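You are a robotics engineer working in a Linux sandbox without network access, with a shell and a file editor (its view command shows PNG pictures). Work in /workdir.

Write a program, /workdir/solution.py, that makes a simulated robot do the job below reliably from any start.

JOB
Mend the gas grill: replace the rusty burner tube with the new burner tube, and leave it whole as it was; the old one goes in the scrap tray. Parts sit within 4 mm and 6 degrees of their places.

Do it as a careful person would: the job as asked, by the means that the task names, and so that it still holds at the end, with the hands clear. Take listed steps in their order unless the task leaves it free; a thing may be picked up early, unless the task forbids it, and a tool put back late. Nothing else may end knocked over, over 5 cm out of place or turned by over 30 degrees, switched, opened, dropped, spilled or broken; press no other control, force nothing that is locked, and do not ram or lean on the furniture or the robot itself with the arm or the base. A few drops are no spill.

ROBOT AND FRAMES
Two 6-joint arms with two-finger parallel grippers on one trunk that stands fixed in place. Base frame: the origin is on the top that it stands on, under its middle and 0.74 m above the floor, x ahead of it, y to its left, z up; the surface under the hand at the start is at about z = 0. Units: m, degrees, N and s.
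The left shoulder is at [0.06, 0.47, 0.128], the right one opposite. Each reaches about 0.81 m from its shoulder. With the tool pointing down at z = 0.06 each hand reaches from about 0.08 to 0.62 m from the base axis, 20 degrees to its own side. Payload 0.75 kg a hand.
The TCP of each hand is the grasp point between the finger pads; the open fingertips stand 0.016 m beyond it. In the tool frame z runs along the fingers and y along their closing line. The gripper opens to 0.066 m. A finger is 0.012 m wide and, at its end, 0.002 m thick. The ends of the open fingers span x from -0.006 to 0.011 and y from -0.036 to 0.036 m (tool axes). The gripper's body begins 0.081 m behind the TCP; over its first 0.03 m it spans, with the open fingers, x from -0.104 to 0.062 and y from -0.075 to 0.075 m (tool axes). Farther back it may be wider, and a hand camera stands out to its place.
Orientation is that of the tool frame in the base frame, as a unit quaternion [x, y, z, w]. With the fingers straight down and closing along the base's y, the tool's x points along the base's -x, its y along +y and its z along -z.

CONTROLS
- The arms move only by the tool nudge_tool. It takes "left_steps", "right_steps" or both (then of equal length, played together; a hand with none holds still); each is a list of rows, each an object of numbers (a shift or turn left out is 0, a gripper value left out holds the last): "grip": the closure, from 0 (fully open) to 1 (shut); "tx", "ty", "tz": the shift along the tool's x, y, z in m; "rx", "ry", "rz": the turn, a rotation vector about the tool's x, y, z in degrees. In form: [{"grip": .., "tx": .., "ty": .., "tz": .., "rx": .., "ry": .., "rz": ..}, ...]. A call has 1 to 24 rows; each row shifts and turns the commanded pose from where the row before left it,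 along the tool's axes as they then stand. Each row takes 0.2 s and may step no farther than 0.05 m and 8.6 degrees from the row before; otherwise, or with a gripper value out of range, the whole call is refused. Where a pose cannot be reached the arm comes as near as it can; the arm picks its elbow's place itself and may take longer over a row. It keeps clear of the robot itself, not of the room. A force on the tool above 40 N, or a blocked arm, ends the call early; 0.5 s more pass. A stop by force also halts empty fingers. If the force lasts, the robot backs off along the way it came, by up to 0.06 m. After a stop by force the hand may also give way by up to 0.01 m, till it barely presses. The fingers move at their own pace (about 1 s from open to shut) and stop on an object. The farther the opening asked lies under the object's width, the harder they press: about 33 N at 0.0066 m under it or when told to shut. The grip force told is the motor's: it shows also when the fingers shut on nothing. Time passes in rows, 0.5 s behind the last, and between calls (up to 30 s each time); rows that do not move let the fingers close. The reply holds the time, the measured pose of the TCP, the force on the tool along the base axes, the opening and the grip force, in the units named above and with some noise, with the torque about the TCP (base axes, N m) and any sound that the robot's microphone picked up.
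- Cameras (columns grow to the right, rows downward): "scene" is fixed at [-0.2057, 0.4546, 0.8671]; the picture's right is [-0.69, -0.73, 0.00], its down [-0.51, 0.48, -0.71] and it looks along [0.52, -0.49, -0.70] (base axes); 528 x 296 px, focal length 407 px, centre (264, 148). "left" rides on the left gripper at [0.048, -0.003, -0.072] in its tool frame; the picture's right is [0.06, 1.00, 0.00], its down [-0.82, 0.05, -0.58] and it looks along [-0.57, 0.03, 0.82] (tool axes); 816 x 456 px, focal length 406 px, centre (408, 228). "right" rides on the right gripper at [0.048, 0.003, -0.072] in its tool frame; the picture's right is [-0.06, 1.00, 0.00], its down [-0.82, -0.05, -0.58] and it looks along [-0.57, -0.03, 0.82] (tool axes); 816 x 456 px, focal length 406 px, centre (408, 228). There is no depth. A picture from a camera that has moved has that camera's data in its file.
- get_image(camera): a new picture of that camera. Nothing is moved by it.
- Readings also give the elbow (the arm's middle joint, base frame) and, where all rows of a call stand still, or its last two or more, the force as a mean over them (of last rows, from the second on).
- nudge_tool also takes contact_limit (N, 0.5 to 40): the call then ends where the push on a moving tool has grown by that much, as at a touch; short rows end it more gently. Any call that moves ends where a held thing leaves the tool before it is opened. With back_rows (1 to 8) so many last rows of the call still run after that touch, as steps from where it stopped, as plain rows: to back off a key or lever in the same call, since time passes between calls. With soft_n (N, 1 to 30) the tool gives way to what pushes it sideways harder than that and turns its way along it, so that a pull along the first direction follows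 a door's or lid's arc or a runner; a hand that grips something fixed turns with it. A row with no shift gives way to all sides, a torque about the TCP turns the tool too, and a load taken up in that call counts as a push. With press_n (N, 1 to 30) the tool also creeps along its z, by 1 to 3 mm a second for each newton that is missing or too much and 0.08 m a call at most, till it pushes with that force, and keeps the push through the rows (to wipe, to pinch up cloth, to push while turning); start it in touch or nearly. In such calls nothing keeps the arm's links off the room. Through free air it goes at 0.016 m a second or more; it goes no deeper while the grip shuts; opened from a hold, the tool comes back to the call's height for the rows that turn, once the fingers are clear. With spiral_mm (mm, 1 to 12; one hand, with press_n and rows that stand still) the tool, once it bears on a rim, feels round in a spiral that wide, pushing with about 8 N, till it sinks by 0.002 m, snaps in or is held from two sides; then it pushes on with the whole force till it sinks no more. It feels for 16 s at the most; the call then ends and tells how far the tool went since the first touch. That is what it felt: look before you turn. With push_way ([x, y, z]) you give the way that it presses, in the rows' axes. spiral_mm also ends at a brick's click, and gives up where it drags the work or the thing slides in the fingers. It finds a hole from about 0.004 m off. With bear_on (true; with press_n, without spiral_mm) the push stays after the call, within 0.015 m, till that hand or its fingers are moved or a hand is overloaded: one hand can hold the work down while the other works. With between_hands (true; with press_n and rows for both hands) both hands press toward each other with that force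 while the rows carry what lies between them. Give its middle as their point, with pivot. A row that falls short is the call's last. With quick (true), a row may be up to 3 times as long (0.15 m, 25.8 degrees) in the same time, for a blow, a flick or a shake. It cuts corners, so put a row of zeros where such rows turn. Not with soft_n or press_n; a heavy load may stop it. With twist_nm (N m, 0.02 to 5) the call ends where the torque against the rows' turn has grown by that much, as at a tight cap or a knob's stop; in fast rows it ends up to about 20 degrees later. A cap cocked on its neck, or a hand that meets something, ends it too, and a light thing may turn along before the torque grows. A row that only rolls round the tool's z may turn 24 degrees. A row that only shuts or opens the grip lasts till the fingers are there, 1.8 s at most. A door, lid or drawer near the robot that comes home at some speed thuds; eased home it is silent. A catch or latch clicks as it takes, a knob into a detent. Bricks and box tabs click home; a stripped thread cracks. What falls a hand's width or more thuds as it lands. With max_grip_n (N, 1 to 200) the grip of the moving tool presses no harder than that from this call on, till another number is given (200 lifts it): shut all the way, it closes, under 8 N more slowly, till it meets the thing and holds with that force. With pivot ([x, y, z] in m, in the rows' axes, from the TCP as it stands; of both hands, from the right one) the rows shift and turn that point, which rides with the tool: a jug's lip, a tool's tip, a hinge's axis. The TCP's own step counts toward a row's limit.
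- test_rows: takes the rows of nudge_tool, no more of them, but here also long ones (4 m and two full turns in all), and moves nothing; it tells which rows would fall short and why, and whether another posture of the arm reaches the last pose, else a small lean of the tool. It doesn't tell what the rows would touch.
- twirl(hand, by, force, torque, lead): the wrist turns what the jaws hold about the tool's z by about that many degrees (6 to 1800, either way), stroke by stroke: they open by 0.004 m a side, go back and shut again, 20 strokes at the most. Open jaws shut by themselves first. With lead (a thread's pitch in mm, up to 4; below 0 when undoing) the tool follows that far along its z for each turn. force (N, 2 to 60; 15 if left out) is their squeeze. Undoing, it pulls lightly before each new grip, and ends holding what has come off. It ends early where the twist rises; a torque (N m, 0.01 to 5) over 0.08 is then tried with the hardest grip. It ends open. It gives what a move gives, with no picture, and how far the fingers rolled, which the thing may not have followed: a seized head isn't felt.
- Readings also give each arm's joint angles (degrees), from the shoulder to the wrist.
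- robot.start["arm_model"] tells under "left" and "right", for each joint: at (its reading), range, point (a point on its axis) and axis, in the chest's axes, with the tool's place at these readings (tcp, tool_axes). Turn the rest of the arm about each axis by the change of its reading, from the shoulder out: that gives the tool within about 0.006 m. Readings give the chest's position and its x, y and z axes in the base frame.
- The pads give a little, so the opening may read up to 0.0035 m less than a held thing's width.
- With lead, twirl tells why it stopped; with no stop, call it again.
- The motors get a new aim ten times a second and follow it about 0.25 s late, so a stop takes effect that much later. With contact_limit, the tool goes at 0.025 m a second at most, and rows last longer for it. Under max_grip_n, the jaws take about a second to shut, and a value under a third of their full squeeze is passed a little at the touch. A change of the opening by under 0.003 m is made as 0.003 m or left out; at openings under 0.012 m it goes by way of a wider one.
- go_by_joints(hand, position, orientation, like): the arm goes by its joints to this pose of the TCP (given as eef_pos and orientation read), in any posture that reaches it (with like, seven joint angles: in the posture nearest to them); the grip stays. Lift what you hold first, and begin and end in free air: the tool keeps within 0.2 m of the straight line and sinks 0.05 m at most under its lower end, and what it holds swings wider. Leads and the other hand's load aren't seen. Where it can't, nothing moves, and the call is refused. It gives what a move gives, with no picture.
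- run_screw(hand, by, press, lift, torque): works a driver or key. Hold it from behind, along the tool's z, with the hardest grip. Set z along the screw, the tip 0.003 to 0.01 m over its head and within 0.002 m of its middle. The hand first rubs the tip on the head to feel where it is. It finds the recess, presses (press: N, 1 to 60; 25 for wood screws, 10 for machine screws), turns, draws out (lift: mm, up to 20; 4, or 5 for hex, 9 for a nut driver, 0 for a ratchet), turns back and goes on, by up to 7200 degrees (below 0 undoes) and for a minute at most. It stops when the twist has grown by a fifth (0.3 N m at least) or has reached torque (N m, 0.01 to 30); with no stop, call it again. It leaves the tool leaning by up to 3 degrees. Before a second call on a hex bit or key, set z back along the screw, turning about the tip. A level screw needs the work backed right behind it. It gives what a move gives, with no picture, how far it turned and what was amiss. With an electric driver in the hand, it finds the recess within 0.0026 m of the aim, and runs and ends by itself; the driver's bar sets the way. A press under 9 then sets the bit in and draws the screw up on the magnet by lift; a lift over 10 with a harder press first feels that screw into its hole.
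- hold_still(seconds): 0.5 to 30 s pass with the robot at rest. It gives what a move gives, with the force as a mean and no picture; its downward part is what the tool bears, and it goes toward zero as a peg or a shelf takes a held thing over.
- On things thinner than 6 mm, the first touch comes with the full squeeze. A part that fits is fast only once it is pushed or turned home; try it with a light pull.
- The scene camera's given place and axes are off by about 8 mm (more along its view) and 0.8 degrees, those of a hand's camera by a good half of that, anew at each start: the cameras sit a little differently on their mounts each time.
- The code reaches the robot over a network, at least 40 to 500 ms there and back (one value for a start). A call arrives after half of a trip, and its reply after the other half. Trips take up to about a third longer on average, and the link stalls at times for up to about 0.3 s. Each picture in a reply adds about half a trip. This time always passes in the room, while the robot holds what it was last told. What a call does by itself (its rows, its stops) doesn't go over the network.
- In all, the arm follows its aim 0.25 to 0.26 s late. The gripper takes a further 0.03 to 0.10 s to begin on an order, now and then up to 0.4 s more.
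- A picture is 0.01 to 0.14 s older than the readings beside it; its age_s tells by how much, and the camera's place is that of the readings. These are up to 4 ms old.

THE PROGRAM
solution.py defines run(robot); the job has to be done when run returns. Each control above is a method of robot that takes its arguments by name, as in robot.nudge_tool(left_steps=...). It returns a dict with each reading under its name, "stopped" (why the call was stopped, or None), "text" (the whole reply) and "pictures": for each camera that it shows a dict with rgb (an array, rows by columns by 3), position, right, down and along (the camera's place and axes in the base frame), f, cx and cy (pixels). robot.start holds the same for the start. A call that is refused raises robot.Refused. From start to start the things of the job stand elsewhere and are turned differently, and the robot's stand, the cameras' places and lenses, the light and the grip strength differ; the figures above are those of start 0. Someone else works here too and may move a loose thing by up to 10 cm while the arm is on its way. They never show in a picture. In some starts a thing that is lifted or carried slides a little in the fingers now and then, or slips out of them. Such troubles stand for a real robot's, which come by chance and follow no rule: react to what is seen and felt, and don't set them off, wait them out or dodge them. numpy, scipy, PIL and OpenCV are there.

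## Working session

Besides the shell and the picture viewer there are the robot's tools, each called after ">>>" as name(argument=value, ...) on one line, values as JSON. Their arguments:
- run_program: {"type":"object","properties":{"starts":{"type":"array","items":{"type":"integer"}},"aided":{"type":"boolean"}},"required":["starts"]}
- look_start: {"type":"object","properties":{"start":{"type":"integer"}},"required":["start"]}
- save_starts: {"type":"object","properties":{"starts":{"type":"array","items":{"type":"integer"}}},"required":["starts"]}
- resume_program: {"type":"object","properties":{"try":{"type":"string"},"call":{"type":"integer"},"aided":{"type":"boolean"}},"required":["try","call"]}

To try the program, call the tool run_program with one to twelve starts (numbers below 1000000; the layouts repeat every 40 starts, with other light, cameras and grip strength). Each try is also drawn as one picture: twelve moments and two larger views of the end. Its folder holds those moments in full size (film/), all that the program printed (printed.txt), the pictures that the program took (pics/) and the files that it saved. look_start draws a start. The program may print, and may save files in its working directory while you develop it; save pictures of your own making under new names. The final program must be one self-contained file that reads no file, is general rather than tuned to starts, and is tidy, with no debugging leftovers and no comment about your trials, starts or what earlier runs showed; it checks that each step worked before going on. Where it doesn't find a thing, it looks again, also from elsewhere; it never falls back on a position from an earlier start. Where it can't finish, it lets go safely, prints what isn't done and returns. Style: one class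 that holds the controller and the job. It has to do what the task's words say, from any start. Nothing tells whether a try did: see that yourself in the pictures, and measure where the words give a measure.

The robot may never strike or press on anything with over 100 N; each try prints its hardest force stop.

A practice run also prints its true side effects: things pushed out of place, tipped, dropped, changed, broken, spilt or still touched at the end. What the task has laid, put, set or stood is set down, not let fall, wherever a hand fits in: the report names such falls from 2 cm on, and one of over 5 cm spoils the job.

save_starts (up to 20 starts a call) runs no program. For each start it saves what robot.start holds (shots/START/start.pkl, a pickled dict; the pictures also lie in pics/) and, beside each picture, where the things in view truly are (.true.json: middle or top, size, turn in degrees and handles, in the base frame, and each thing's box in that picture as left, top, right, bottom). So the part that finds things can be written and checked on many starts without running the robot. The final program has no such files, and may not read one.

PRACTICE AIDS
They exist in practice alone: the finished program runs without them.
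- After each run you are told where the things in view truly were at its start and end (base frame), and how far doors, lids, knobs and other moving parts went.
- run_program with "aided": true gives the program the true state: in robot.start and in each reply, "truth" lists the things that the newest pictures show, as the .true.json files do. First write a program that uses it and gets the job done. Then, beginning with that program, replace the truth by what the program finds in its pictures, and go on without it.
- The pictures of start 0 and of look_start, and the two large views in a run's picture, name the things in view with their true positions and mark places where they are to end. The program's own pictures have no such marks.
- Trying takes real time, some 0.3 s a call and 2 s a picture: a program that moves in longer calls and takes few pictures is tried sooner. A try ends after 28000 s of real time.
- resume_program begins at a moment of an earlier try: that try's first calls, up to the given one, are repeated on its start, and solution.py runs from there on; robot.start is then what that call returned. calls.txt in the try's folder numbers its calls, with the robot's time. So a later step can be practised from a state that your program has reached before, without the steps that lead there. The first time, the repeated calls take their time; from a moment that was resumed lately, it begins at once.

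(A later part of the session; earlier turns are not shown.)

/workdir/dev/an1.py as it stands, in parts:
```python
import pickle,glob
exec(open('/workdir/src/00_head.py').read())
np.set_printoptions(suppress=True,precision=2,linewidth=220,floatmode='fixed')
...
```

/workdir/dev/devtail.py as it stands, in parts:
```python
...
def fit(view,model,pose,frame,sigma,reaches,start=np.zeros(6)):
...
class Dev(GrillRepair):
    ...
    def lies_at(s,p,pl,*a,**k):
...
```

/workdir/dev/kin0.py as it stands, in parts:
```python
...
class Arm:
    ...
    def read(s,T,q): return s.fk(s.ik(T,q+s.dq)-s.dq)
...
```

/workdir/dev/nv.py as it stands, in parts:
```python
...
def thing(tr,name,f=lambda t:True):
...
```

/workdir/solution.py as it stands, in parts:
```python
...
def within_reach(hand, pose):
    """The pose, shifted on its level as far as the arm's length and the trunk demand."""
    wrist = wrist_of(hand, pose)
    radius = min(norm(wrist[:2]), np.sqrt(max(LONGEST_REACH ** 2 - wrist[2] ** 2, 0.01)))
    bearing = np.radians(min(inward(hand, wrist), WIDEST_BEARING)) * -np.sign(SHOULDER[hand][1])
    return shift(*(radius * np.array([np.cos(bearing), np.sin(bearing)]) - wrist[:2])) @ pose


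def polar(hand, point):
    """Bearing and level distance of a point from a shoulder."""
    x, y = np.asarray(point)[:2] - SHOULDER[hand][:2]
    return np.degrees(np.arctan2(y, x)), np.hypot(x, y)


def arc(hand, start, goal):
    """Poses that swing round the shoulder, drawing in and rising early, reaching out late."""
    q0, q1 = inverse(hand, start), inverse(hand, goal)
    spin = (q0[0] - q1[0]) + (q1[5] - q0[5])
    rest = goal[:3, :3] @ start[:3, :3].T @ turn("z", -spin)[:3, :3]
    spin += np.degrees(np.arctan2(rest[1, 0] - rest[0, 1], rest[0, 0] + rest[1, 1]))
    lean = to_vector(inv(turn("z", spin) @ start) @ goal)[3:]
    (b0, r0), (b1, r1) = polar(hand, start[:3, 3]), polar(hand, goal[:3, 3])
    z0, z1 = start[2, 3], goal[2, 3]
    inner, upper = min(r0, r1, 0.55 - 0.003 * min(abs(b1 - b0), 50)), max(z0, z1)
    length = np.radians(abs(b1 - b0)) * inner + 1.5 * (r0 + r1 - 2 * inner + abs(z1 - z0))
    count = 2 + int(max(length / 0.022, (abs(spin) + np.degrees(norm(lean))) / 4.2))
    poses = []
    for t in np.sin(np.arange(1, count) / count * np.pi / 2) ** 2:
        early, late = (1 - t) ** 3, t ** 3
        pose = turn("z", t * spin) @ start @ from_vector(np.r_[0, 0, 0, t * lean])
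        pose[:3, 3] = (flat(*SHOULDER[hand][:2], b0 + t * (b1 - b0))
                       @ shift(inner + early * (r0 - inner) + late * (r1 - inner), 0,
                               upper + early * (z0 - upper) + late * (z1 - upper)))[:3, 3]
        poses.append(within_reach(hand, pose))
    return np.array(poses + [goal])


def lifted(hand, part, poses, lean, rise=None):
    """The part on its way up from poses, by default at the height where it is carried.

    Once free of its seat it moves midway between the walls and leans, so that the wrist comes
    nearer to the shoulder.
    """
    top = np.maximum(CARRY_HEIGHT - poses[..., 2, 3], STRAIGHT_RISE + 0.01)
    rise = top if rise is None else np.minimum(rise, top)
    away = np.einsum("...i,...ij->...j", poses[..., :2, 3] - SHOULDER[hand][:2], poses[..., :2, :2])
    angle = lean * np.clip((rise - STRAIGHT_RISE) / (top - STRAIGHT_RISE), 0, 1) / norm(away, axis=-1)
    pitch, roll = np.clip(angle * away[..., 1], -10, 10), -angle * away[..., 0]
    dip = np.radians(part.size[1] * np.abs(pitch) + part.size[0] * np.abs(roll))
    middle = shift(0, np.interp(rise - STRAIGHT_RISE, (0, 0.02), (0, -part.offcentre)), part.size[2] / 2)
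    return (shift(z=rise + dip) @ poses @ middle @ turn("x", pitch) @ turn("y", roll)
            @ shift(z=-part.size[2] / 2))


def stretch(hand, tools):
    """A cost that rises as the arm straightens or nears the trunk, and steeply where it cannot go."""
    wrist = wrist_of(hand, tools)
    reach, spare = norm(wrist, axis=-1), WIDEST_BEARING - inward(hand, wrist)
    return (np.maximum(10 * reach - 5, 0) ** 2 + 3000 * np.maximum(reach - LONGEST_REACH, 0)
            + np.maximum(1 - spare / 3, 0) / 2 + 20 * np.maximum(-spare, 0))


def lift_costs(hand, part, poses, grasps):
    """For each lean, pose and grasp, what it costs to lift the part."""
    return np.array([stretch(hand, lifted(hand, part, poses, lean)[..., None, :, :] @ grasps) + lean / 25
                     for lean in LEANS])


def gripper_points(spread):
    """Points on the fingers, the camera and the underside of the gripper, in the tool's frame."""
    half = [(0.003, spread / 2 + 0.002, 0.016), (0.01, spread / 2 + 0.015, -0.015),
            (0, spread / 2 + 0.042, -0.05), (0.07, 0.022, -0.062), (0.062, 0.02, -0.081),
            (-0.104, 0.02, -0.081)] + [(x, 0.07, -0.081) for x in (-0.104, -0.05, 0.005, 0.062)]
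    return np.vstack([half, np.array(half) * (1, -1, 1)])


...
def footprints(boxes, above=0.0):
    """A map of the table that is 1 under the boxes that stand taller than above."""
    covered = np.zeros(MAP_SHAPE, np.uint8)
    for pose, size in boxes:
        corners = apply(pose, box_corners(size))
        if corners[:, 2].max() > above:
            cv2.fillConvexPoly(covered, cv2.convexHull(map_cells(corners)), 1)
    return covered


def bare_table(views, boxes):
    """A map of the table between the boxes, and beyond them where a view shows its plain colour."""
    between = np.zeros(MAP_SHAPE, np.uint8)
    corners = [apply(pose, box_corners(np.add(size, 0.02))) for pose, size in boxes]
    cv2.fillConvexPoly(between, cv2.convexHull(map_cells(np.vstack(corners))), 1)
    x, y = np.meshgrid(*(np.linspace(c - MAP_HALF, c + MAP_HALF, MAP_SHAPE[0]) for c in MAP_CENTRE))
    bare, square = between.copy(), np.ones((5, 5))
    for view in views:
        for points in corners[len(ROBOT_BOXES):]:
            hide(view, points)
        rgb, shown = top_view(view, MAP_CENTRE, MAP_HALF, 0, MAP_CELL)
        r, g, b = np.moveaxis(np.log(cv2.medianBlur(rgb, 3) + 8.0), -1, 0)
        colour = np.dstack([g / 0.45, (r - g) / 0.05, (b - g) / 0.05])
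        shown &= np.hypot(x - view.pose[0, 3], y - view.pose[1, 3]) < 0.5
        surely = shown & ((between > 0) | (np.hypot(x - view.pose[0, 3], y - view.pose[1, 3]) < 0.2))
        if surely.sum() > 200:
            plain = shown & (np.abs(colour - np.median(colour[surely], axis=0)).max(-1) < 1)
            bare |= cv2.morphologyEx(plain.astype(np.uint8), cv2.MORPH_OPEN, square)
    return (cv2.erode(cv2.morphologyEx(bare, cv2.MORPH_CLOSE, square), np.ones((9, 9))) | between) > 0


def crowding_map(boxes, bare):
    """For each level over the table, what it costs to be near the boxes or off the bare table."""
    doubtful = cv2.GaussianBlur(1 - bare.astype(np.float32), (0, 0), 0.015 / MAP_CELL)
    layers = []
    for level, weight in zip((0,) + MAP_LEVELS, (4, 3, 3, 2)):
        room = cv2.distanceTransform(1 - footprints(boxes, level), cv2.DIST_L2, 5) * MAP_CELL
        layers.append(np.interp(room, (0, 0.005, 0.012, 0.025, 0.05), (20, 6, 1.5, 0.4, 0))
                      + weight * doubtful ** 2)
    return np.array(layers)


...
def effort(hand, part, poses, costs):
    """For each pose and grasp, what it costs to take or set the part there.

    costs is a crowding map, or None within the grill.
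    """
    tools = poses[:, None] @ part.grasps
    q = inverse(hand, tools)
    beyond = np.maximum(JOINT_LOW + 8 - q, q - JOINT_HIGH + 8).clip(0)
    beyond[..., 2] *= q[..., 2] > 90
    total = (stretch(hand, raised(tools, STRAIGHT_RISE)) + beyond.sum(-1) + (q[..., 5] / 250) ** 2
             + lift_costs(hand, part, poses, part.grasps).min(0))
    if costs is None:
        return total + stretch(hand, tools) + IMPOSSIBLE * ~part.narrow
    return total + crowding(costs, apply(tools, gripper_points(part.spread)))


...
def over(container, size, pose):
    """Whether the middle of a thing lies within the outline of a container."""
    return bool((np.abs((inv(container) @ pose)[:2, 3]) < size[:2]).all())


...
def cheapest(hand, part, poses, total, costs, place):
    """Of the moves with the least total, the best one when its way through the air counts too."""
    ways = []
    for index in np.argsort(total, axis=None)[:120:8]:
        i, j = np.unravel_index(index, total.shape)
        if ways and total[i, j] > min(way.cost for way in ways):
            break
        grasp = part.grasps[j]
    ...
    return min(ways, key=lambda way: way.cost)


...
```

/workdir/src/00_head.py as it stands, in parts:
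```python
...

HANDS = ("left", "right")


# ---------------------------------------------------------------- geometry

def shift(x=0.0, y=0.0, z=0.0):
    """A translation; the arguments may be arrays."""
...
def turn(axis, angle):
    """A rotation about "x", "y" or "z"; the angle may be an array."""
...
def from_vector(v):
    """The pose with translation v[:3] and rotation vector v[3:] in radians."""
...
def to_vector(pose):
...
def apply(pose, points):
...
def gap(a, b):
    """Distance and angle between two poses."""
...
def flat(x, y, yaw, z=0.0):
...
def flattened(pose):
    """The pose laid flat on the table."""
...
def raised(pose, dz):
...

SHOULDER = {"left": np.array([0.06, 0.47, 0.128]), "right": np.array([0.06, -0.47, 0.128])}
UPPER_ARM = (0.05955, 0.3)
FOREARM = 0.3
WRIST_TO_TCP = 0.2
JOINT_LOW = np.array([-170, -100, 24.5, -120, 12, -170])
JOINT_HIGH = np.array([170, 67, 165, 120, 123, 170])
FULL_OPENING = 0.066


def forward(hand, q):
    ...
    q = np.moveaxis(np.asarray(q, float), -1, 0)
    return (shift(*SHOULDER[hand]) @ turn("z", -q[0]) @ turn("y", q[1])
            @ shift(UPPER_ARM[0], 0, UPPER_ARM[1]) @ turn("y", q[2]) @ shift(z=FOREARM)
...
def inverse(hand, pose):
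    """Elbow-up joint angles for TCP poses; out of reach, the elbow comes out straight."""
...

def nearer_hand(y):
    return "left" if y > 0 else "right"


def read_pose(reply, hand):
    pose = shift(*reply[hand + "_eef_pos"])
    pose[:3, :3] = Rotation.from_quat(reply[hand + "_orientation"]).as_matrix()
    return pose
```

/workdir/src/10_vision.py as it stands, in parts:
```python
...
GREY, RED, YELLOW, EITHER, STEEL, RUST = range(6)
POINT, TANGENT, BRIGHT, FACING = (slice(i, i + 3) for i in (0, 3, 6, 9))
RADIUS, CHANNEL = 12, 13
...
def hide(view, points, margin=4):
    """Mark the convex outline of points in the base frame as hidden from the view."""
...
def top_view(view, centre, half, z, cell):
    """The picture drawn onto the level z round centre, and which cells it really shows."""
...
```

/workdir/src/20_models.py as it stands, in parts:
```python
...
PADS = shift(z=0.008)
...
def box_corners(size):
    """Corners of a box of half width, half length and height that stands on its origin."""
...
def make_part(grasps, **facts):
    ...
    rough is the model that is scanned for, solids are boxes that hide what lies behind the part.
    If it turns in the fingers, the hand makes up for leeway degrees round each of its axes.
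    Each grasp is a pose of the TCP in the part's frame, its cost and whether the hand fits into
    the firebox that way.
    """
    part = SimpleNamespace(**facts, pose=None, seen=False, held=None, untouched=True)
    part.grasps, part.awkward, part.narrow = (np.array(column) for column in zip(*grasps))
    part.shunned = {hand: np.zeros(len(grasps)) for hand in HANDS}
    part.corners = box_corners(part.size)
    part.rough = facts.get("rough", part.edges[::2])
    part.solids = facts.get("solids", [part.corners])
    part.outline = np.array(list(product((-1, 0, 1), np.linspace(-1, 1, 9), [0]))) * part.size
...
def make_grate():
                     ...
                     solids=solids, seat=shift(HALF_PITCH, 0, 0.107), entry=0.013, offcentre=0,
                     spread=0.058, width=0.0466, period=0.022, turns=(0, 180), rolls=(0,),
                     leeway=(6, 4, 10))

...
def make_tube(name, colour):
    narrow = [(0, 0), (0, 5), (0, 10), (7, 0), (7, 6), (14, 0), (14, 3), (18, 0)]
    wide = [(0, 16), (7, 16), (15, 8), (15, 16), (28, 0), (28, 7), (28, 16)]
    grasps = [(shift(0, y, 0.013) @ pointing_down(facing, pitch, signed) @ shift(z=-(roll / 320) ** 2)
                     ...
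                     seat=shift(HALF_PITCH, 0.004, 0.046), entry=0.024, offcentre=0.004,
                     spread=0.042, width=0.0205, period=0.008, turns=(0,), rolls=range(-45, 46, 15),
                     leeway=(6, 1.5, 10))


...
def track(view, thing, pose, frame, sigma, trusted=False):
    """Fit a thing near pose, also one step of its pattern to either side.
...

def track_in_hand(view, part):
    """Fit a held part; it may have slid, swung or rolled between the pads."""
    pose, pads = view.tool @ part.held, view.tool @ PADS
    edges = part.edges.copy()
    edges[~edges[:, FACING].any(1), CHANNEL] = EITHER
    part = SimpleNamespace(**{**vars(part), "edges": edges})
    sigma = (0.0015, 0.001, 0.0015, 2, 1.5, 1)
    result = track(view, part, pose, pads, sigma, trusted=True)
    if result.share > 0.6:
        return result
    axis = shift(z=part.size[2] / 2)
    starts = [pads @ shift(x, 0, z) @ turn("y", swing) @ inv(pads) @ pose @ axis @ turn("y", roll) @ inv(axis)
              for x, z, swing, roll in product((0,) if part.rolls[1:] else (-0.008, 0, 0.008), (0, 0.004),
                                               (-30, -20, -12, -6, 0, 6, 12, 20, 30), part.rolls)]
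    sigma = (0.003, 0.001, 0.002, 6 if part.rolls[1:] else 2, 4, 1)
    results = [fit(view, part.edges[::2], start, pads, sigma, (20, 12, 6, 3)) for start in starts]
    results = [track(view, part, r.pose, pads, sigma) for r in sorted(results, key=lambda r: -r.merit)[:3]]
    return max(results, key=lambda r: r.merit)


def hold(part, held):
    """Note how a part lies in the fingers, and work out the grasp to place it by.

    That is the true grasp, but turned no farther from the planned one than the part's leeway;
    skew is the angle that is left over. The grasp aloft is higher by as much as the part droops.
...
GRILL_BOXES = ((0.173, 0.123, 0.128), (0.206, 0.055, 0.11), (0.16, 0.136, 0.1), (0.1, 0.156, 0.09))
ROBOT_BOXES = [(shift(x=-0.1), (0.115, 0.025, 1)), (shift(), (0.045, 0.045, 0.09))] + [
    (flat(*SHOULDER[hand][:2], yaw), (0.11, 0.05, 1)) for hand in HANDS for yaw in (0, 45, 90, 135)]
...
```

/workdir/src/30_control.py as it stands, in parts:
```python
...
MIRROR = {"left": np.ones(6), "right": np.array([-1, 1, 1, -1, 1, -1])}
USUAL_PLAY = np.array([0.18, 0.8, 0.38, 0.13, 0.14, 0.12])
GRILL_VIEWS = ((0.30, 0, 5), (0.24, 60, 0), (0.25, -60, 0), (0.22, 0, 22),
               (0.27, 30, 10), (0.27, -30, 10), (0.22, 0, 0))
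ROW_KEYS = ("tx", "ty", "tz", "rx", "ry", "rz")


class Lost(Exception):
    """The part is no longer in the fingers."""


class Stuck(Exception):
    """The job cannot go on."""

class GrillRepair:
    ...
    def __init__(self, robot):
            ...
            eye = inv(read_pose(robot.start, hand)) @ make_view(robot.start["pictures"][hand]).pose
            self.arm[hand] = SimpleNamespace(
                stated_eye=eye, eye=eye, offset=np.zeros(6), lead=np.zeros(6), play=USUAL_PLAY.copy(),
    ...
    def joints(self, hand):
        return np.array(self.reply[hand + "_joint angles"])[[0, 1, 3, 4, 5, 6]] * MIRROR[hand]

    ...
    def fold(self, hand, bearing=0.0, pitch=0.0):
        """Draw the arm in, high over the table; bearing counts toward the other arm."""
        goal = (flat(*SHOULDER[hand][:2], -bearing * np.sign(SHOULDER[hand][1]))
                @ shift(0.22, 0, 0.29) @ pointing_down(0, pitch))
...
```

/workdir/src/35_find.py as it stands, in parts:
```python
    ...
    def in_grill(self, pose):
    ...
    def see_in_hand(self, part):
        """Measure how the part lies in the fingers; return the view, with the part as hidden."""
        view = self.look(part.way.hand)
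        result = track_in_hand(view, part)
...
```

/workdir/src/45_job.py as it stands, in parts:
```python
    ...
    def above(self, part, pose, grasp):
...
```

View /workdir/dev/a.png

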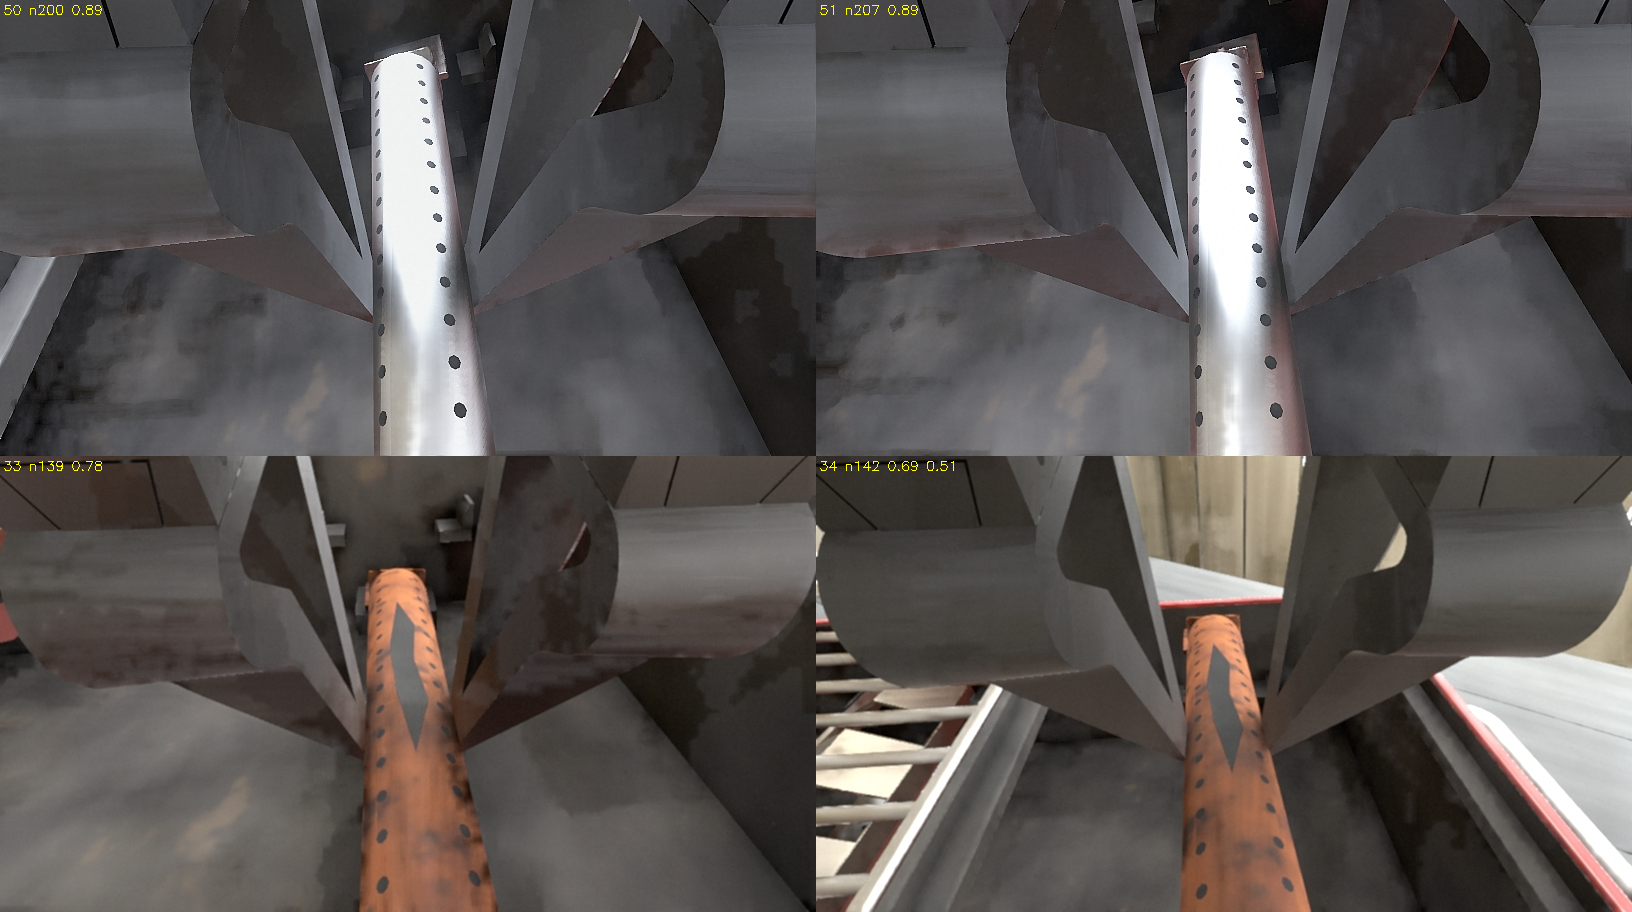

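```bash
cd /workdir; cp -r src /tmp/src_019; python - <<'E'
import re
def edit(p,pairs):
    s=open(p).read()
    for a,b in pairs:
        assert s.count(a)==1,(p,a,s.count(a)); s=s.replace(a,b)
    open(p,'w').write(s)
def between(p,a,b,new):
    s=open(p).read(); i=s.index(a); j=s.index(b,i); open(p,'w').write(s[:i]+new+s[j:])
# ---- head
edit('src/00_head.py',[
('''
HANDS = ("left", "right")

''','''
'''),
('''SHOULDER = {"left": np.array([0.06, 0.47, 0.128]), "right": np.array([0.06, -0.47, 0.128])}
''','''SIDES = {"left": 1, "right": -1}
SHOULDER = np.array([0.06, 0.47, 0.128])
'''),
('''FULL_OPENING = 0.066

''','''USUAL_PLAY = np.array([0.18, 0.8, 0.38, 0.13, 0.14, 0.12])
FULL_OPENING = 0.066


def make_arm(name):
    """An arm: offset is how far its joints truly stand from their readings, eye its camera's mount."""
    return SimpleNamespace(
        name=name, side=SIDES[name], shoulder=SHOULDER * (1, SIDES[name], 1), offset=np.zeros(6),
        stated_eye=None, eye=None, lead=np.zeros(6), play=USUAL_PLAY.copy(),
        doubt=np.array([np.diag([play, 0.3 * play]) ** 2 for play in USUAL_PLAY]))

'''),
('''def nearer_hand(y):
    return "left" if y > 0 else "right"


''',''),
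('reply[hand + "_eef_pos"]','reply[arm.name + "_eef_pos"]'),('reply[hand + "_orientation"]','reply[arm.name + "_orientation"]')])
for p in ('00_head','20_models','25_plan','30_control','35_find','40_choose'):
    p=f'src/{p}.py'; s=open(p).read()
    s=s.replace('np.sign(SHOULDER[hand][1])','arm.side').replace('SHOULDER[hand]','arm.shoulder').replace('self.arm[hand]','arm')
    s=s.replace('self.reply[hand + ','self.reply[arm.name + ').replace('{hand + ','{arm.name + ').replace('for hand in HANDS','for arm in self.arms').replace('way.hand','way.arm')
    out=[]; doc=False
    for l in s.split('\n'):
        q=l.count('"""')
        if not doc and q==0 and not l.strip().startswith('#'): l=re.sub(r'(?<![\w{])hand\b','arm',l)
        if q==1: doc=not doc
        out.append(l)
    open(p,'w').write('\n'.join(out))
# ---- models
edit('src/20_models.py',[
('{hand: np.zeros(len(grasps)) for arm in self.arms}','{name: np.zeros(len(grasps)) for name in SIDES}'),
('''    (flat(*arm.shoulder[:2], yaw), (0.11, 0.05, 1)) for arm in self.arms for yaw in (0, 45, 90, 135)]''',
 '''    (flat(SHOULDER[0], side * SHOULDER[1], yaw), (0.11, 0.05, 1))
    for side, yaw in product((1, -1), (0, 45, 90, 135))]'''),
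('''    If it turns in the fingers, the hand makes up for leeway degrees round each of its axes.
    Each grasp is a pose of the TCP in the part's frame, its cost and whether the hand fits into
    the firebox that way.
''','''    Between two looks it may move in the fingers by about creep; the hand makes up for a turn of
    up to leeway round each of its axes. Each grasp is a pose of the TCP in the part's frame, its
    cost and whether the hand fits into the firebox that way. To drag it, a grasp may be shifted
    by one of its handles.
'''),
('''    part.corners = box_corners(part.size)
''','''    part.corners = box_corners(part.size)
    part.drags = np.array([shift(x, y) @ grasp for x, y in part.handles for grasp in part.grasps])
'''),
('''                     spread=0.058, width=0.0466, period=0.022, turns=(0, 180), rolls=(0,),
                     leeway=(6, 4, 10))''','''                     spread=0.058, width=0.048, period=0.022, turns=(0, 180), rolls=(-5, 0, 5),
                     creep=(0.0002, 0.001, 0.0015, 1.5, 1.5, 1), leeway=(6, 4, 10),
                     handles=product((-0.045, 0, 0.045), (-0.066, 0, 0.066)))'''),
('''turns=(0, 180), rolls=(0,),
                     leeway=(6, 3, 10))''','''turns=(0, 180), rolls=(-6, 0, 6),
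                     creep=(0.001, 0.0015, 0.0015, 1.5, 2, 1), leeway=(6, 3, 10),
                     handles=product([0], (-0.08, -0.04, 0, 0.04, 0.08)))'''),
('''rolls=range(-45, 46, 15),
                     leeway=(6, 1.5, 10))''','''rolls=range(-45, 46, 15),
                     creep=(0.001, 0.0015, 0.0015, 1.5, 2, 1), leeway=(6, 1.5, 10),
                     handles=product([0], (-0.06, -0.03, 0, 0.03, 0.055)))'''),
('(0, 0), (0, 5), (0, 10), (7, 0), (7, 6),','(0, 0), (0, 4), (0, 8), (7, 0), (7, 5),'),
('[(0, 16), (7, 16),','[(0, 16), (7, 11), (7, 16),'),
])
between('src/20_models.py','def track_in_hand(','def hold(','''def track_in_hand(view, part):
    """The pose of a held part, or None; it may have slid, swung or rolled between the pads."""
    pose, pads = view.tool @ part.held, view.tool @ PADS
    edges = part.edges.copy()
    edges[~edges[:, FACING].any(1), CHANNEL] = EITHER
    part = SimpleNamespace(**{**vars(part), "edges": edges})
    frame = pose.copy()
    frame[:3, 3] = pads[:3, 3]
    result = track(view, part, pose, frame, part.creep, trusted=True)
    if result.share < 0.62 or result.hits < 45:
        along = "x" if abs(part.held[0, 0]) > 0.5 else "y"
        starts = [raised(pads, -slide) @ turn("y", swing) @ inv(pads) @ frame @ turn(along, roll)
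                  @ inv(frame) @ pose for slide, swing, roll in product(
                      (-0.003, 0, 0.0035, 0.007), (-30, -20, -12, -6, 0, 6, 12, 20, 30), part.rolls)]
        wide = np.multiply(part.creep, (1, 1, 1.3, 2, 2, 1))
        results = [fit(view, edges[::2], start, start @ inv(pose) @ frame, wide, (16, 9, 5, 3))
                   for start in starts]
        results = [track(view, part, r.pose, r.pose @ inv(pose) @ frame, wide)
                   for r in sorted(results, key=lambda r: -r.merit)[:4]]
        result = max([result] + results, key=lambda r: r.merit)
    return result.pose if result.share > 0.52 and result.hits > 45 else None


''')
E
cat > src/25_plan.py <<'E'
# ---------------------------------------------------------------- planning

LONGEST_REACH = 0.599
WIDEST_WAIST = 75.7
CARRY_HEIGHT = 0.146
STRAIGHT_RISE = 0.03
LEANS = (0, 4, 8, 12, 16, 20)
IMPOSSIBLE = 30
HANDOVER_COST = 2.5
MOST_SKEW = 6
SEAT, TABLE, TRAY, ASIDE = "seat", "table", "tray", "aside"
MAP_CENTRE, MAP_HALF, MAP_CELL = np.array([0.3, 0.0]), 0.8, 0.005
MAP_SHAPE = (2 * round(MAP_HALF / MAP_CELL) + 1,) * 2
MAP_LEVELS = (0.034, 0.114, 0.134)
WORKSPACE = (shift(0.4), (0.45, 0.67, 1))


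def wrist_of(arm, tools):
    return tools[..., :3, 3] - WRIST_TO_TCP * tools[..., :3, 2] - arm.shoulder


def spare_swing(arm, wrist):
    """How far the arm may still swing toward the trunk."""
    bearing = np.degrees(np.arctan2(wrist[..., 1], wrist[..., 0]))
    return WIDEST_WAIST + arm.side * (bearing + arm.offset[0])


def within_reach(arm, pose):
    """The pose, shifted on its level as far as the arm's length and the trunk demand."""
    wrist = wrist_of(arm, pose)
    radius = np.sqrt(max(LONGEST_REACH ** 2 - wrist[2] ** 2, 0.01))
    back = turn("z", arm.side * max(-spare_swing(arm, wrist), 0))[:2, :2]
    return shift(*back @ wrist[:2] * min(radius / norm(wrist[:2]), 1) - wrist[:2]) @ pose


def polar(arm, point):
    """Bearing and level distance of a point from a shoulder."""
    x, y = np.asarray(point)[:2] - arm.shoulder[:2]
    return np.degrees(np.arctan2(y, x)), np.hypot(x, y)


def arc(arm, start, goal):
    """Poses that swing round the shoulder, drawing in and rising early, reaching out late."""
    q0, q1 = inverse(arm, start), inverse(arm, goal)
    spin = (q0[0] - q1[0]) + (q1[5] - q0[5])
    rest = goal[:3, :3] @ start[:3, :3].T @ turn("z", -spin)[:3, :3]
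    spin += np.degrees(np.arctan2(rest[1, 0] - rest[0, 1], rest[0, 0] + rest[1, 1]))
    lean = to_vector(inv(turn("z", spin) @ start) @ goal)[3:]
    (b0, r0), (b1, r1) = polar(arm, start[:3, 3]), polar(arm, goal[:3, 3])
    z0, z1 = start[2, 3], goal[2, 3]
    inner, upper = min(r0, r1, 0.55 - 0.003 * min(abs(b1 - b0), 50)), max(z0, z1)
    length = np.radians(abs(b1 - b0)) * inner + 1.5 * (r0 + r1 - 2 * inner + abs(z1 - z0))
    count = 2 + int(max(length / 0.022, (abs(spin) + np.degrees(norm(lean))) / 4.2))
    poses = []
    for t in np.sin(np.arange(1, count) / count * np.pi / 2) ** 2:
        early, late = (1 - t) ** 3, t ** 3
        pose = turn("z", t * spin) @ start @ from_vector(np.r_[0, 0, 0, t * lean])
        pose[:3, 3] = (flat(*arm.shoulder[:2], b0 + t * (b1 - b0))
                       @ shift(inner + early * (r0 - inner) + late * (r1 - inner), 0,
                               upper + early * (z0 - upper) + late * (z1 - upper)))[:3, 3]
        poses.append(within_reach(arm, pose))
    return np.array(poses + [goal])


def lifted(arm, part, poses, lean, rise=None):
    """The part on its way up from poses, by default at the height where it is carried.

    Once free of its seat it moves midway between the walls and leans, so that the wrist comes
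    nearer to the shoulder.
    """
    top = np.maximum(CARRY_HEIGHT - poses[..., 2, 3], STRAIGHT_RISE + 0.01)
    rise = top if rise is None else np.minimum(rise, top)
    away = np.einsum("...i,...ij->...j", poses[..., :2, 3] - arm.shoulder[:2], poses[..., :2, :2])
    angle = lean * np.clip((rise - STRAIGHT_RISE) / (top - STRAIGHT_RISE), 0, 1) / norm(away, axis=-1)
    pitch, roll = np.clip(angle * away[..., 1], -10, 10), -angle * away[..., 0]
    dip = np.radians(part.size[1] * np.abs(pitch) + part.size[0] * np.abs(roll))
    middle = shift(0, np.interp(rise - STRAIGHT_RISE, (0, 0.02), (0, -part.offcentre)), part.size[2] / 2)
    return (shift(z=rise + dip) @ poses @ middle @ turn("x", pitch) @ turn("y", roll)
            @ shift(z=-part.size[2] / 2))


def stretch(arm, tools):
    """A cost that rises as the arm straightens or nears the trunk, and steeply where it cannot go."""
    wrist = wrist_of(arm, tools)
    reach, spare = norm(wrist, axis=-1), spare_swing(arm, wrist)
    return (np.maximum(10 * reach - 5, 0) ** 2 + 3000 * np.maximum(reach - LONGEST_REACH, 0)
            + np.maximum(1 - spare / 3, 0) / 2 + 30 * np.maximum(-spare, 0))


def lift_costs(arm, part, poses, grasps):
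    """For each lean, pose and grasp, what it costs to lift the part."""
    return np.array([stretch(arm, lifted(arm, part, poses, lean)[..., None, :, :] @ grasps) + lean / 25
                     for lean in LEANS])


def gripper_points(spread):
    """Points on the fingers, the camera and the underside of the gripper, in the tool's frame."""
    half = [(0.003, spread / 2 + 0.002, 0.016), (0.01, spread / 2 + 0.015, -0.015),
            (0, spread / 2 + 0.042, -0.05), (0.07, 0.022, -0.062), (0.062, 0.02, -0.081),
            (-0.104, 0.02, -0.081)] + [(x, 0.075, -0.077) for x in (-0.104, -0.05, 0.005, 0.062)]
    return np.vstack([half, np.array(half) * (1, -1, 1)])


def map_cells(points):
    cells = np.round((points[..., :2] - MAP_CENTRE + MAP_HALF) / MAP_CELL).astype(np.int32)
    return np.clip(cells, 0, MAP_SHAPE[0] - 1)


def footprints(boxes, above=0.0):
    """A map of the table that is 1 under the boxes that stand taller than above."""
    covered = np.zeros(MAP_SHAPE, np.uint8)
    for pose, size in boxes:
        corners = apply(pose, box_corners(size))
        if corners[:, 2].max() > above:
            cv2.fillConvexPoly(covered, cv2.convexHull(map_cells(corners)), 1)
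    return covered


def bare_table(views, boxes):
    """A map of the table between the boxes, and beyond them where a view shows its plain colour."""
    between = np.zeros(MAP_SHAPE, np.uint8)
    corners = [apply(pose, box_corners(np.add(size, 0.02))) for pose, size in boxes]
    cv2.fillConvexPoly(between, cv2.convexHull(map_cells(np.vstack(corners))), 1)
    x, y = np.meshgrid(*(np.linspace(c - MAP_HALF, c + MAP_HALF, MAP_SHAPE[0]) for c in MAP_CENTRE))
    bare, square = between.copy(), np.ones((5, 5))
    for view in views:
        for points in corners[len(ROBOT_BOXES):]:
            hide(view, points)
        rgb, shown = top_view(view, MAP_CENTRE, MAP_HALF, 0, MAP_CELL)
        r, g, b = np.moveaxis(np.log(cv2.medianBlur(rgb, 3) + 8.0), -1, 0)
        colour = np.dstack([g / 0.45, (r - g) / 0.05, (b - g) / 0.05])
        shown &= np.hypot(x - view.pose[0, 3], y - view.pose[1, 3]) < 0.5
        surely = shown & ((between > 0) | (np.hypot(x - view.pose[0, 3], y - view.pose[1, 3]) < 0.2))
        if surely.sum() > 200:
            plain = shown & (np.abs(colour - np.median(colour[surely], axis=0)).max(-1) < 1)
            bare |= cv2.morphologyEx(plain.astype(np.uint8), cv2.MORPH_OPEN, square)
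    bare = cv2.erode(cv2.morphologyEx(bare, cv2.MORPH_CLOSE, square), np.ones((9, 9)))
    return (bare | between) & footprints([WORKSPACE]) > 0


def crowding_map(boxes, bare):
    """For each level over the table, what it costs to be near the boxes or off the bare table."""
    doubtful = cv2.GaussianBlur(1 - bare.astype(np.float32), (0, 0), 0.015 / MAP_CELL)
    layers = []
    for level, weight in zip((0,) + MAP_LEVELS, (4, 2, 2, 1.5)):
        room = cv2.distanceTransform(1 - footprints(boxes, level), cv2.DIST_L2, 5) * MAP_CELL
        layers.append(np.interp(room, (0, 0.005, 0.012, 0.025, 0.05), (30, 6, 1.5, 0.4, 0))
                      + weight * doubtful ** 2)
    return np.array(layers)


def crowding(costs, points):
    cells = map_cells(points)
    met = costs[np.searchsorted(MAP_LEVELS, points[..., 2]), cells[..., 1], cells[..., 0]]
    return met.max(-1) + met.mean(-1)


def effort(arm, part, poses, grasps, costs):
    """For each pose and grasp, what it costs to take or set the part there.

    costs is a crowding map, or None within the grill.
    """
    tools = poses[:, None] @ grasps
    q = inverse(arm, tools)
    beyond = np.maximum(JOINT_LOW + 8 - q, q - JOINT_HIGH + 8).clip(0)
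    beyond[..., 2] *= q[..., 2] > 90
    total = (stretch(arm, raised(tools, STRAIGHT_RISE)) + beyond.sum(-1) + (q[..., 5] / 250) ** 2
             + lift_costs(arm, part, poses, grasps).min(0))
    if costs is None:
        return total + stretch(arm, tools)
    return total + crowding(costs, apply(tools, gripper_points(part.spread)))


def table_spots(part, arms, costs, count):
    """Roomy places for the part on the table that all these arms may reach, and their costs."""
    x, y = (a.ravel() for a in np.meshgrid(np.arange(0, 0.7, 0.015), np.arange(-0.7, 0.7, 0.015)))
    wrists = [wrist_of(arm, shift(x, y)) for arm in arms]
    radii = np.array([norm(wrist[:, :2], axis=1) for wrist in wrists])
    spare = np.array([spare_swing(arm, wrist) for arm, wrist in zip(arms, wrists)])
    remote = (np.maximum(10 * radii - 5, 0) ** 2 + np.maximum(-spare / 6, 0) ** 2).sum(0)
    near = (radii.min(0) > 0.25) & (remote < 5)
    poses = (shift(x[near], y[near])[:, None] @ turn("z", np.arange(0, 360, 15))).reshape(-1, 4, 4)
    crowded = crowding(costs, apply(poses, part.outline))
    luck = 2.5 * np.random.default_rng(0).random(len(poses))
    best = np.argsort(crowded + remote[near].repeat(24) + luck)[:count]
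    return poses[best], crowded[best]


def over(container, size, pose):
    """Whether the middle of a thing lies within the outline of a container."""
    return bool((np.abs((inv(container) @ pose)[:2, 3]) < size[:2]).all())


def best_lean(arm, part, pose, grasp):
    return LEANS[lift_costs(arm, part, pose, grasp[None]).argmin()]


def cheapest(arm, part, poses, grasps, total, costs, place):
    """Of the moves with the least total, the best one when its way through the air counts too."""
    ways = []
    for index in np.argsort(total, axis=None)[:120:8]:
        i, j = np.unravel_index(index, total.shape)
        if ways and total[i, j] > min(way.cost for way in ways):
            break
        path = arc(arm, *(lifted(arm, part, pose, best_lean(arm, part, pose, grasps[j])) @ grasps[j]
                          for pose in (part.pose, poses[i])))
        points = np.vstack([gripper_points(part.width), apply(inv(grasps[j]), part.outline)])
        ways.append(SimpleNamespace(cost=total[i, j] + crowding(costs, apply(path, points)).max(),
                                    arm=arm, grasp=grasps[j], goal=poses[i], place=place))
    return min(ways, key=lambda way: way.cost)


E
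cat > src/40_choose.py <<'E'
    # ------------------------------------------------------------ choosing a way

    def boxes(self, *leave_out, fittings=True):
        """What stands on the table, each thing as poses and sizes of boxes."""
        things = [thing for thing in self.parts + [self.tray]
                  if thing.pose is not None and not any(thing is other for other in leave_out)]
        return (ROBOT_BOXES + [(self.grill, size) for size in GRILL_BOXES[:None if fittings else 1]]
                + [(thing.pose, thing.size) for thing in things])

    def surroundings(self, part, pose):
        """The crowding map for a hand that works on the part at pose; None within the grill."""
        if self.in_grill(pose):
            return None
        in_tray = over(self.tray.pose, self.tray.size, pose)
        return crowding_map(self.boxes(part, self.tray if in_tray else None), self.bare)

    def efforts(self, arm, part, poses):
        """For poses that lie near each other and all grasps, what it costs to take or set the part."""
        costs = self.surroundings(part, poses[0])
        total = effort(arm, part, poses, part.grasps, costs)
        if costs is None:
            return total + IMPOSSIBLE * ~part.narrow
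        cells = map_cells(apply(poses, part.outline))
        roofed = footprints([(self.grill, size) for size in GRILL_BOXES])[cells[..., 1], cells[..., 0]]
        return total + IMPOSSIBLE * roofed.any(-1)[:, None]

    def parking(self, arm, part, costs, count):
        """Places on the table and their costs; those ahead of the shoulder are out of the way."""
        poses, crowded = table_spots(part, [arm], costs, count)
        x, y = (poses[:, :2, 3] - arm.shoulder[:2]).T
        return poses, crowded + 4 * np.maximum(np.abs(y) - 0.05, 0) + 3 * np.maximum(x - 0.3, 0)

    def goals(self, arm, part, place, costs):
        """Poses that put the part in its place, and their costs for each grasp."""
        if place == TABLE:
            poses, extra = self.parking(arm, part, costs, 1000)
            return poses, effort(arm, part, poses, part.grasps, costs) + extra[:, None]
        if place == SEAT:
            poses = self.grill @ part.seat @ turn("z", part.turns)
            return poses, self.efforts(arm, part, poses)
        x, askew, yaw = np.array(list(product((-0.02, 0, 0.02), (-6, 0, 6), (0, 180)))).T
        poses = flattened(self.tray.pose) @ shift(x, 0, 0.004) @ turn("z", askew + yaw)
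        return poses, self.efforts(arm, part, poses) + ((x / 0.02) ** 2 + (askew / 8) ** 2)[:, None]

    def plan(self, part, place):
        """The next move of the part: straight to its place, or to where it can be taken anew."""
        costs = crowding_map(self.boxes(part), self.bare)
        takes, sets, ways = {}, {}, []
        for arm in self.arms:
            takes[arm.name] = (self.efforts(arm, part, part.pose[None])[0] + part.awkward
                               + part.shunned[arm.name])
            poses, sets[arm.name] = self.goals(arm, part, place, costs)
            ways.append(cheapest(arm, part, poses, part.grasps, takes[arm.name] + sets[arm.name],
                                 costs, place))
        easiest = min(take.min() for take in takes.values())
        if easiest > 4 and abs(part.pose[2, 3]) < 0.01 and not self.lies_at(part, TRAY):
            drag = self.plan_drag(part)
            if drag.cost + HANDOVER_COST < easiest:
                return drag
        for first, second in product(self.arms, self.arms):
            onward = sets[second.name].min(0) + part.awkward + part.shunned[second.name] + HANDOVER_COST
            if takes[first.name].min() + onward.min() + 1 < min(way.cost for way in ways):
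                poses, extra = table_spots(part, (first, second), costs, 1500)
                extra += (effort(second, part, poses, part.grasps, costs) + onward).min(1)
                total = (takes[first.name] + effort(first, part, poses, part.grasps, costs)
                         + extra[:, None])
                ways.append(cheapest(first, part, poses, part.grasps, total, costs, TABLE))
        return min(ways, key=lambda way: way.cost)

    def plan_drag(self, part):
        """A grasp anywhere on the part, to slide it over the table to where it can be lifted."""
        costs = crowding_map(self.boxes(part), self.bare)
        x, y = np.array([(x, y) for x, y in product(np.arange(-5, 6) * 0.02, repeat=2)
                         if 0.01 < np.hypot(x, y) < 0.11]).T
        poses = shift(x, y) @ part.pose
        extra = np.min([effort(arm, part, poses, part.grasps, costs) + part.awkward
                        + part.shunned[arm.name] for arm in self.arms], axis=(0, 2))
        extra += (crowding(costs, apply(poses, part.outline)) + 10 * np.hypot(x, y)
                  + crowding(crowding_map(self.boxes(part, fittings=False), self.bare),
                             apply(shift(x / 2, y / 2) @ part.pose, part.outline)) / 4)
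        awkward = np.resize(part.awkward, len(part.drags)) / 2 + 10 * norm(part.drags[:, :2, 3], axis=1)
        ways = []
        for arm in self.arms:
            total = effort(arm, part, np.array([part.pose, *poses]), part.drags, costs)
            total = (total[0] + total[1:]) / 2 + awkward + extra[:, None]
            i, j = np.unravel_index(total.argmin(), total.shape)
            ways.append(SimpleNamespace(cost=total[i, j], arm=arm, grasp=part.drags[j], goal=poses[i],
                                        place=ASIDE))
        return min(ways, key=lambda way: way.cost)

    def plan_retreat(self, part):
        """A way to the table for a part that is in the hand already."""
        arm, grasps = part.way.arm, part.way.grasp[None]
        costs = crowding_map(self.boxes(part), self.bare)
        poses, extra = self.parking(arm, part, costs, 20000)
        total = effort(arm, part, poses, grasps, costs) + extra[:, None]
        return cheapest(arm, part, poses, grasps, total, costs, TABLE)

    @staticmethod
    def shun(part):
        """Make the grasp that has failed, and those like it, dearer for that arm."""
        part.shunned[part.way.arm.name] += [2.0 * (gap(grasp, part.way.grasp)[1] < 10)
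                                            for grasp in part.grasps]

E
sed -n 1,45p src/30_control.py; grep -n "HANDS\|nearer\|hand\b" src/30_control.py src/35_find.py src/20_models.py src/00_head.py
```

```text
# ---------------------------------------------------------------- the controller and the job

MIRROR = {"left": np.ones(6), "right": np.array([-1, 1, 1, -1, 1, -1])}
USUAL_PLAY = np.array([0.18, 0.8, 0.38, 0.13, 0.14, 0.12])
GRILL_VIEWS = ((0.30, 0, 5), (0.24, 60, 0), (0.25, -60, 0), (0.22, 0, 22),
               (0.27, 30, 10), (0.27, -30, 10), (0.22, 0, 0))
ROW_KEYS = ("tx", "ty", "tz", "rx", "ry", "rz")


class Lost(Exception):
    """The part is no longer in the fingers."""


class Stuck(Exception):
    """The job cannot go on."""


class GrillRepair:
    """Drives both arms through the repair, guided by the cameras."""

    def __init__(self, robot):
        self.robot = robot
        self.reply = robot.start
        self.fresh = True
        self.arm = {}
        for arm in self.arms:
            eye = inv(read_pose(robot.start, arm)) @ make_view(robot.start["pictures"][arm]).pose
            arm = SimpleNamespace(
                stated_eye=eye, eye=eye, offset=np.zeros(6), lead=np.zeros(6), play=USUAL_PLAY.copy(),
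                doubt=np.array([np.diag([p, 0.3 * p]) ** 2 for p in USUAL_PLAY]))
        self.grill, self.grill_seen = None, True
        self.bare = np.zeros(MAP_SHAPE, bool)
        self.tray = make_tray()
        self.grate, self.shield = make_grate(), make_shield()
        self.old, self.new = make_tube("rusty tube", RUST), make_tube("new tube", STEEL)
        self.parts = [self.grate, self.shield, self.old, self.new]
        self.todo = [(self.grate, TABLE), (self.shield, TABLE), (self.old, TRAY), (self.new, SEAT),
                     (self.shield, SEAT), (self.grate, SEAT)]

    # ------------------------------------------------------------ moving

    def joints(self, arm):
        return np.array(self.reply[arm.name + "_joint angles"])[[0, 1, 3, 4, 5, 6]] * MIRROR[arm]

    def tool(self, arm):
src/30_control.py:54:        before = {hand: self.joints(arm) for arm in self.arms}
src/30_control.py:145:        self.fold(HANDS[1 - HANDS.index(arm)])
src/30_control.py:153:        if camera in HANDS:
src/30_control.py:183:        """Learn from the outline of its fingers how a camera sits on the hand."""
src/30_control.py:194:        raise Stuck(f"the {hand} camera does not make out its own fingers")
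src/30_control.py:197:        """A rough place of the grill, from the scene camera or else from a hand's."""
src/30_control.py:206:            view = self.look_at(nearer_hand(y), (0.35, y, RIM[2]), 0.3)
src/30_control.py:222:                for arm, q, seen in sightings for i in [HANDS.index(arm)]])
src/30_control.py:227:        for arm, values in zip(HANDS, v[:24].reshape(2, 12)):
src/30_control.py:234:        """Look at the grill from several sides with each hand, to learn the joints' errors."""
src/30_control.py:237:        eyes = {hand: arm.eye for arm in self.arms}
src/30_control.py:254:                raise Stuck(f"the {hand} camera does not make out the grill")
src/35_find.py:13:        for arm in reversed(HANDS):
src/35_find.py:68:            if self.recognise(self.look_at(nearer_hand(y), target, 0.24, around), thing, target, 0.2):
src/35_find.py:75:            view = self.look_at(nearer_hand(self.grill[1, 3]), raised(self.grill, RIM[2])[:3, 3],
src/35_find.py:101:    def see_in_hand(self, part):
src/35_find.py:104:        result = track_in_hand(view, part)
src/20_models.py:107:    Between two looks it may move in the fingers by about creep; the hand makes up for a turn of
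src/20_models.py:109:    cost and whether the hand fits into the firebox that way. To drag it, a grasp may be shifted
src/20_models.py:217:def track_in_hand(view, part):
src/20_models.py:274:    """The pose of the grill in a hand's picture, or None; the camera's pose may be degrees off."""
src/00_head.py:1:"""Replace the rusty burner tube of a gas grill with two arms and their hand cameras.
```

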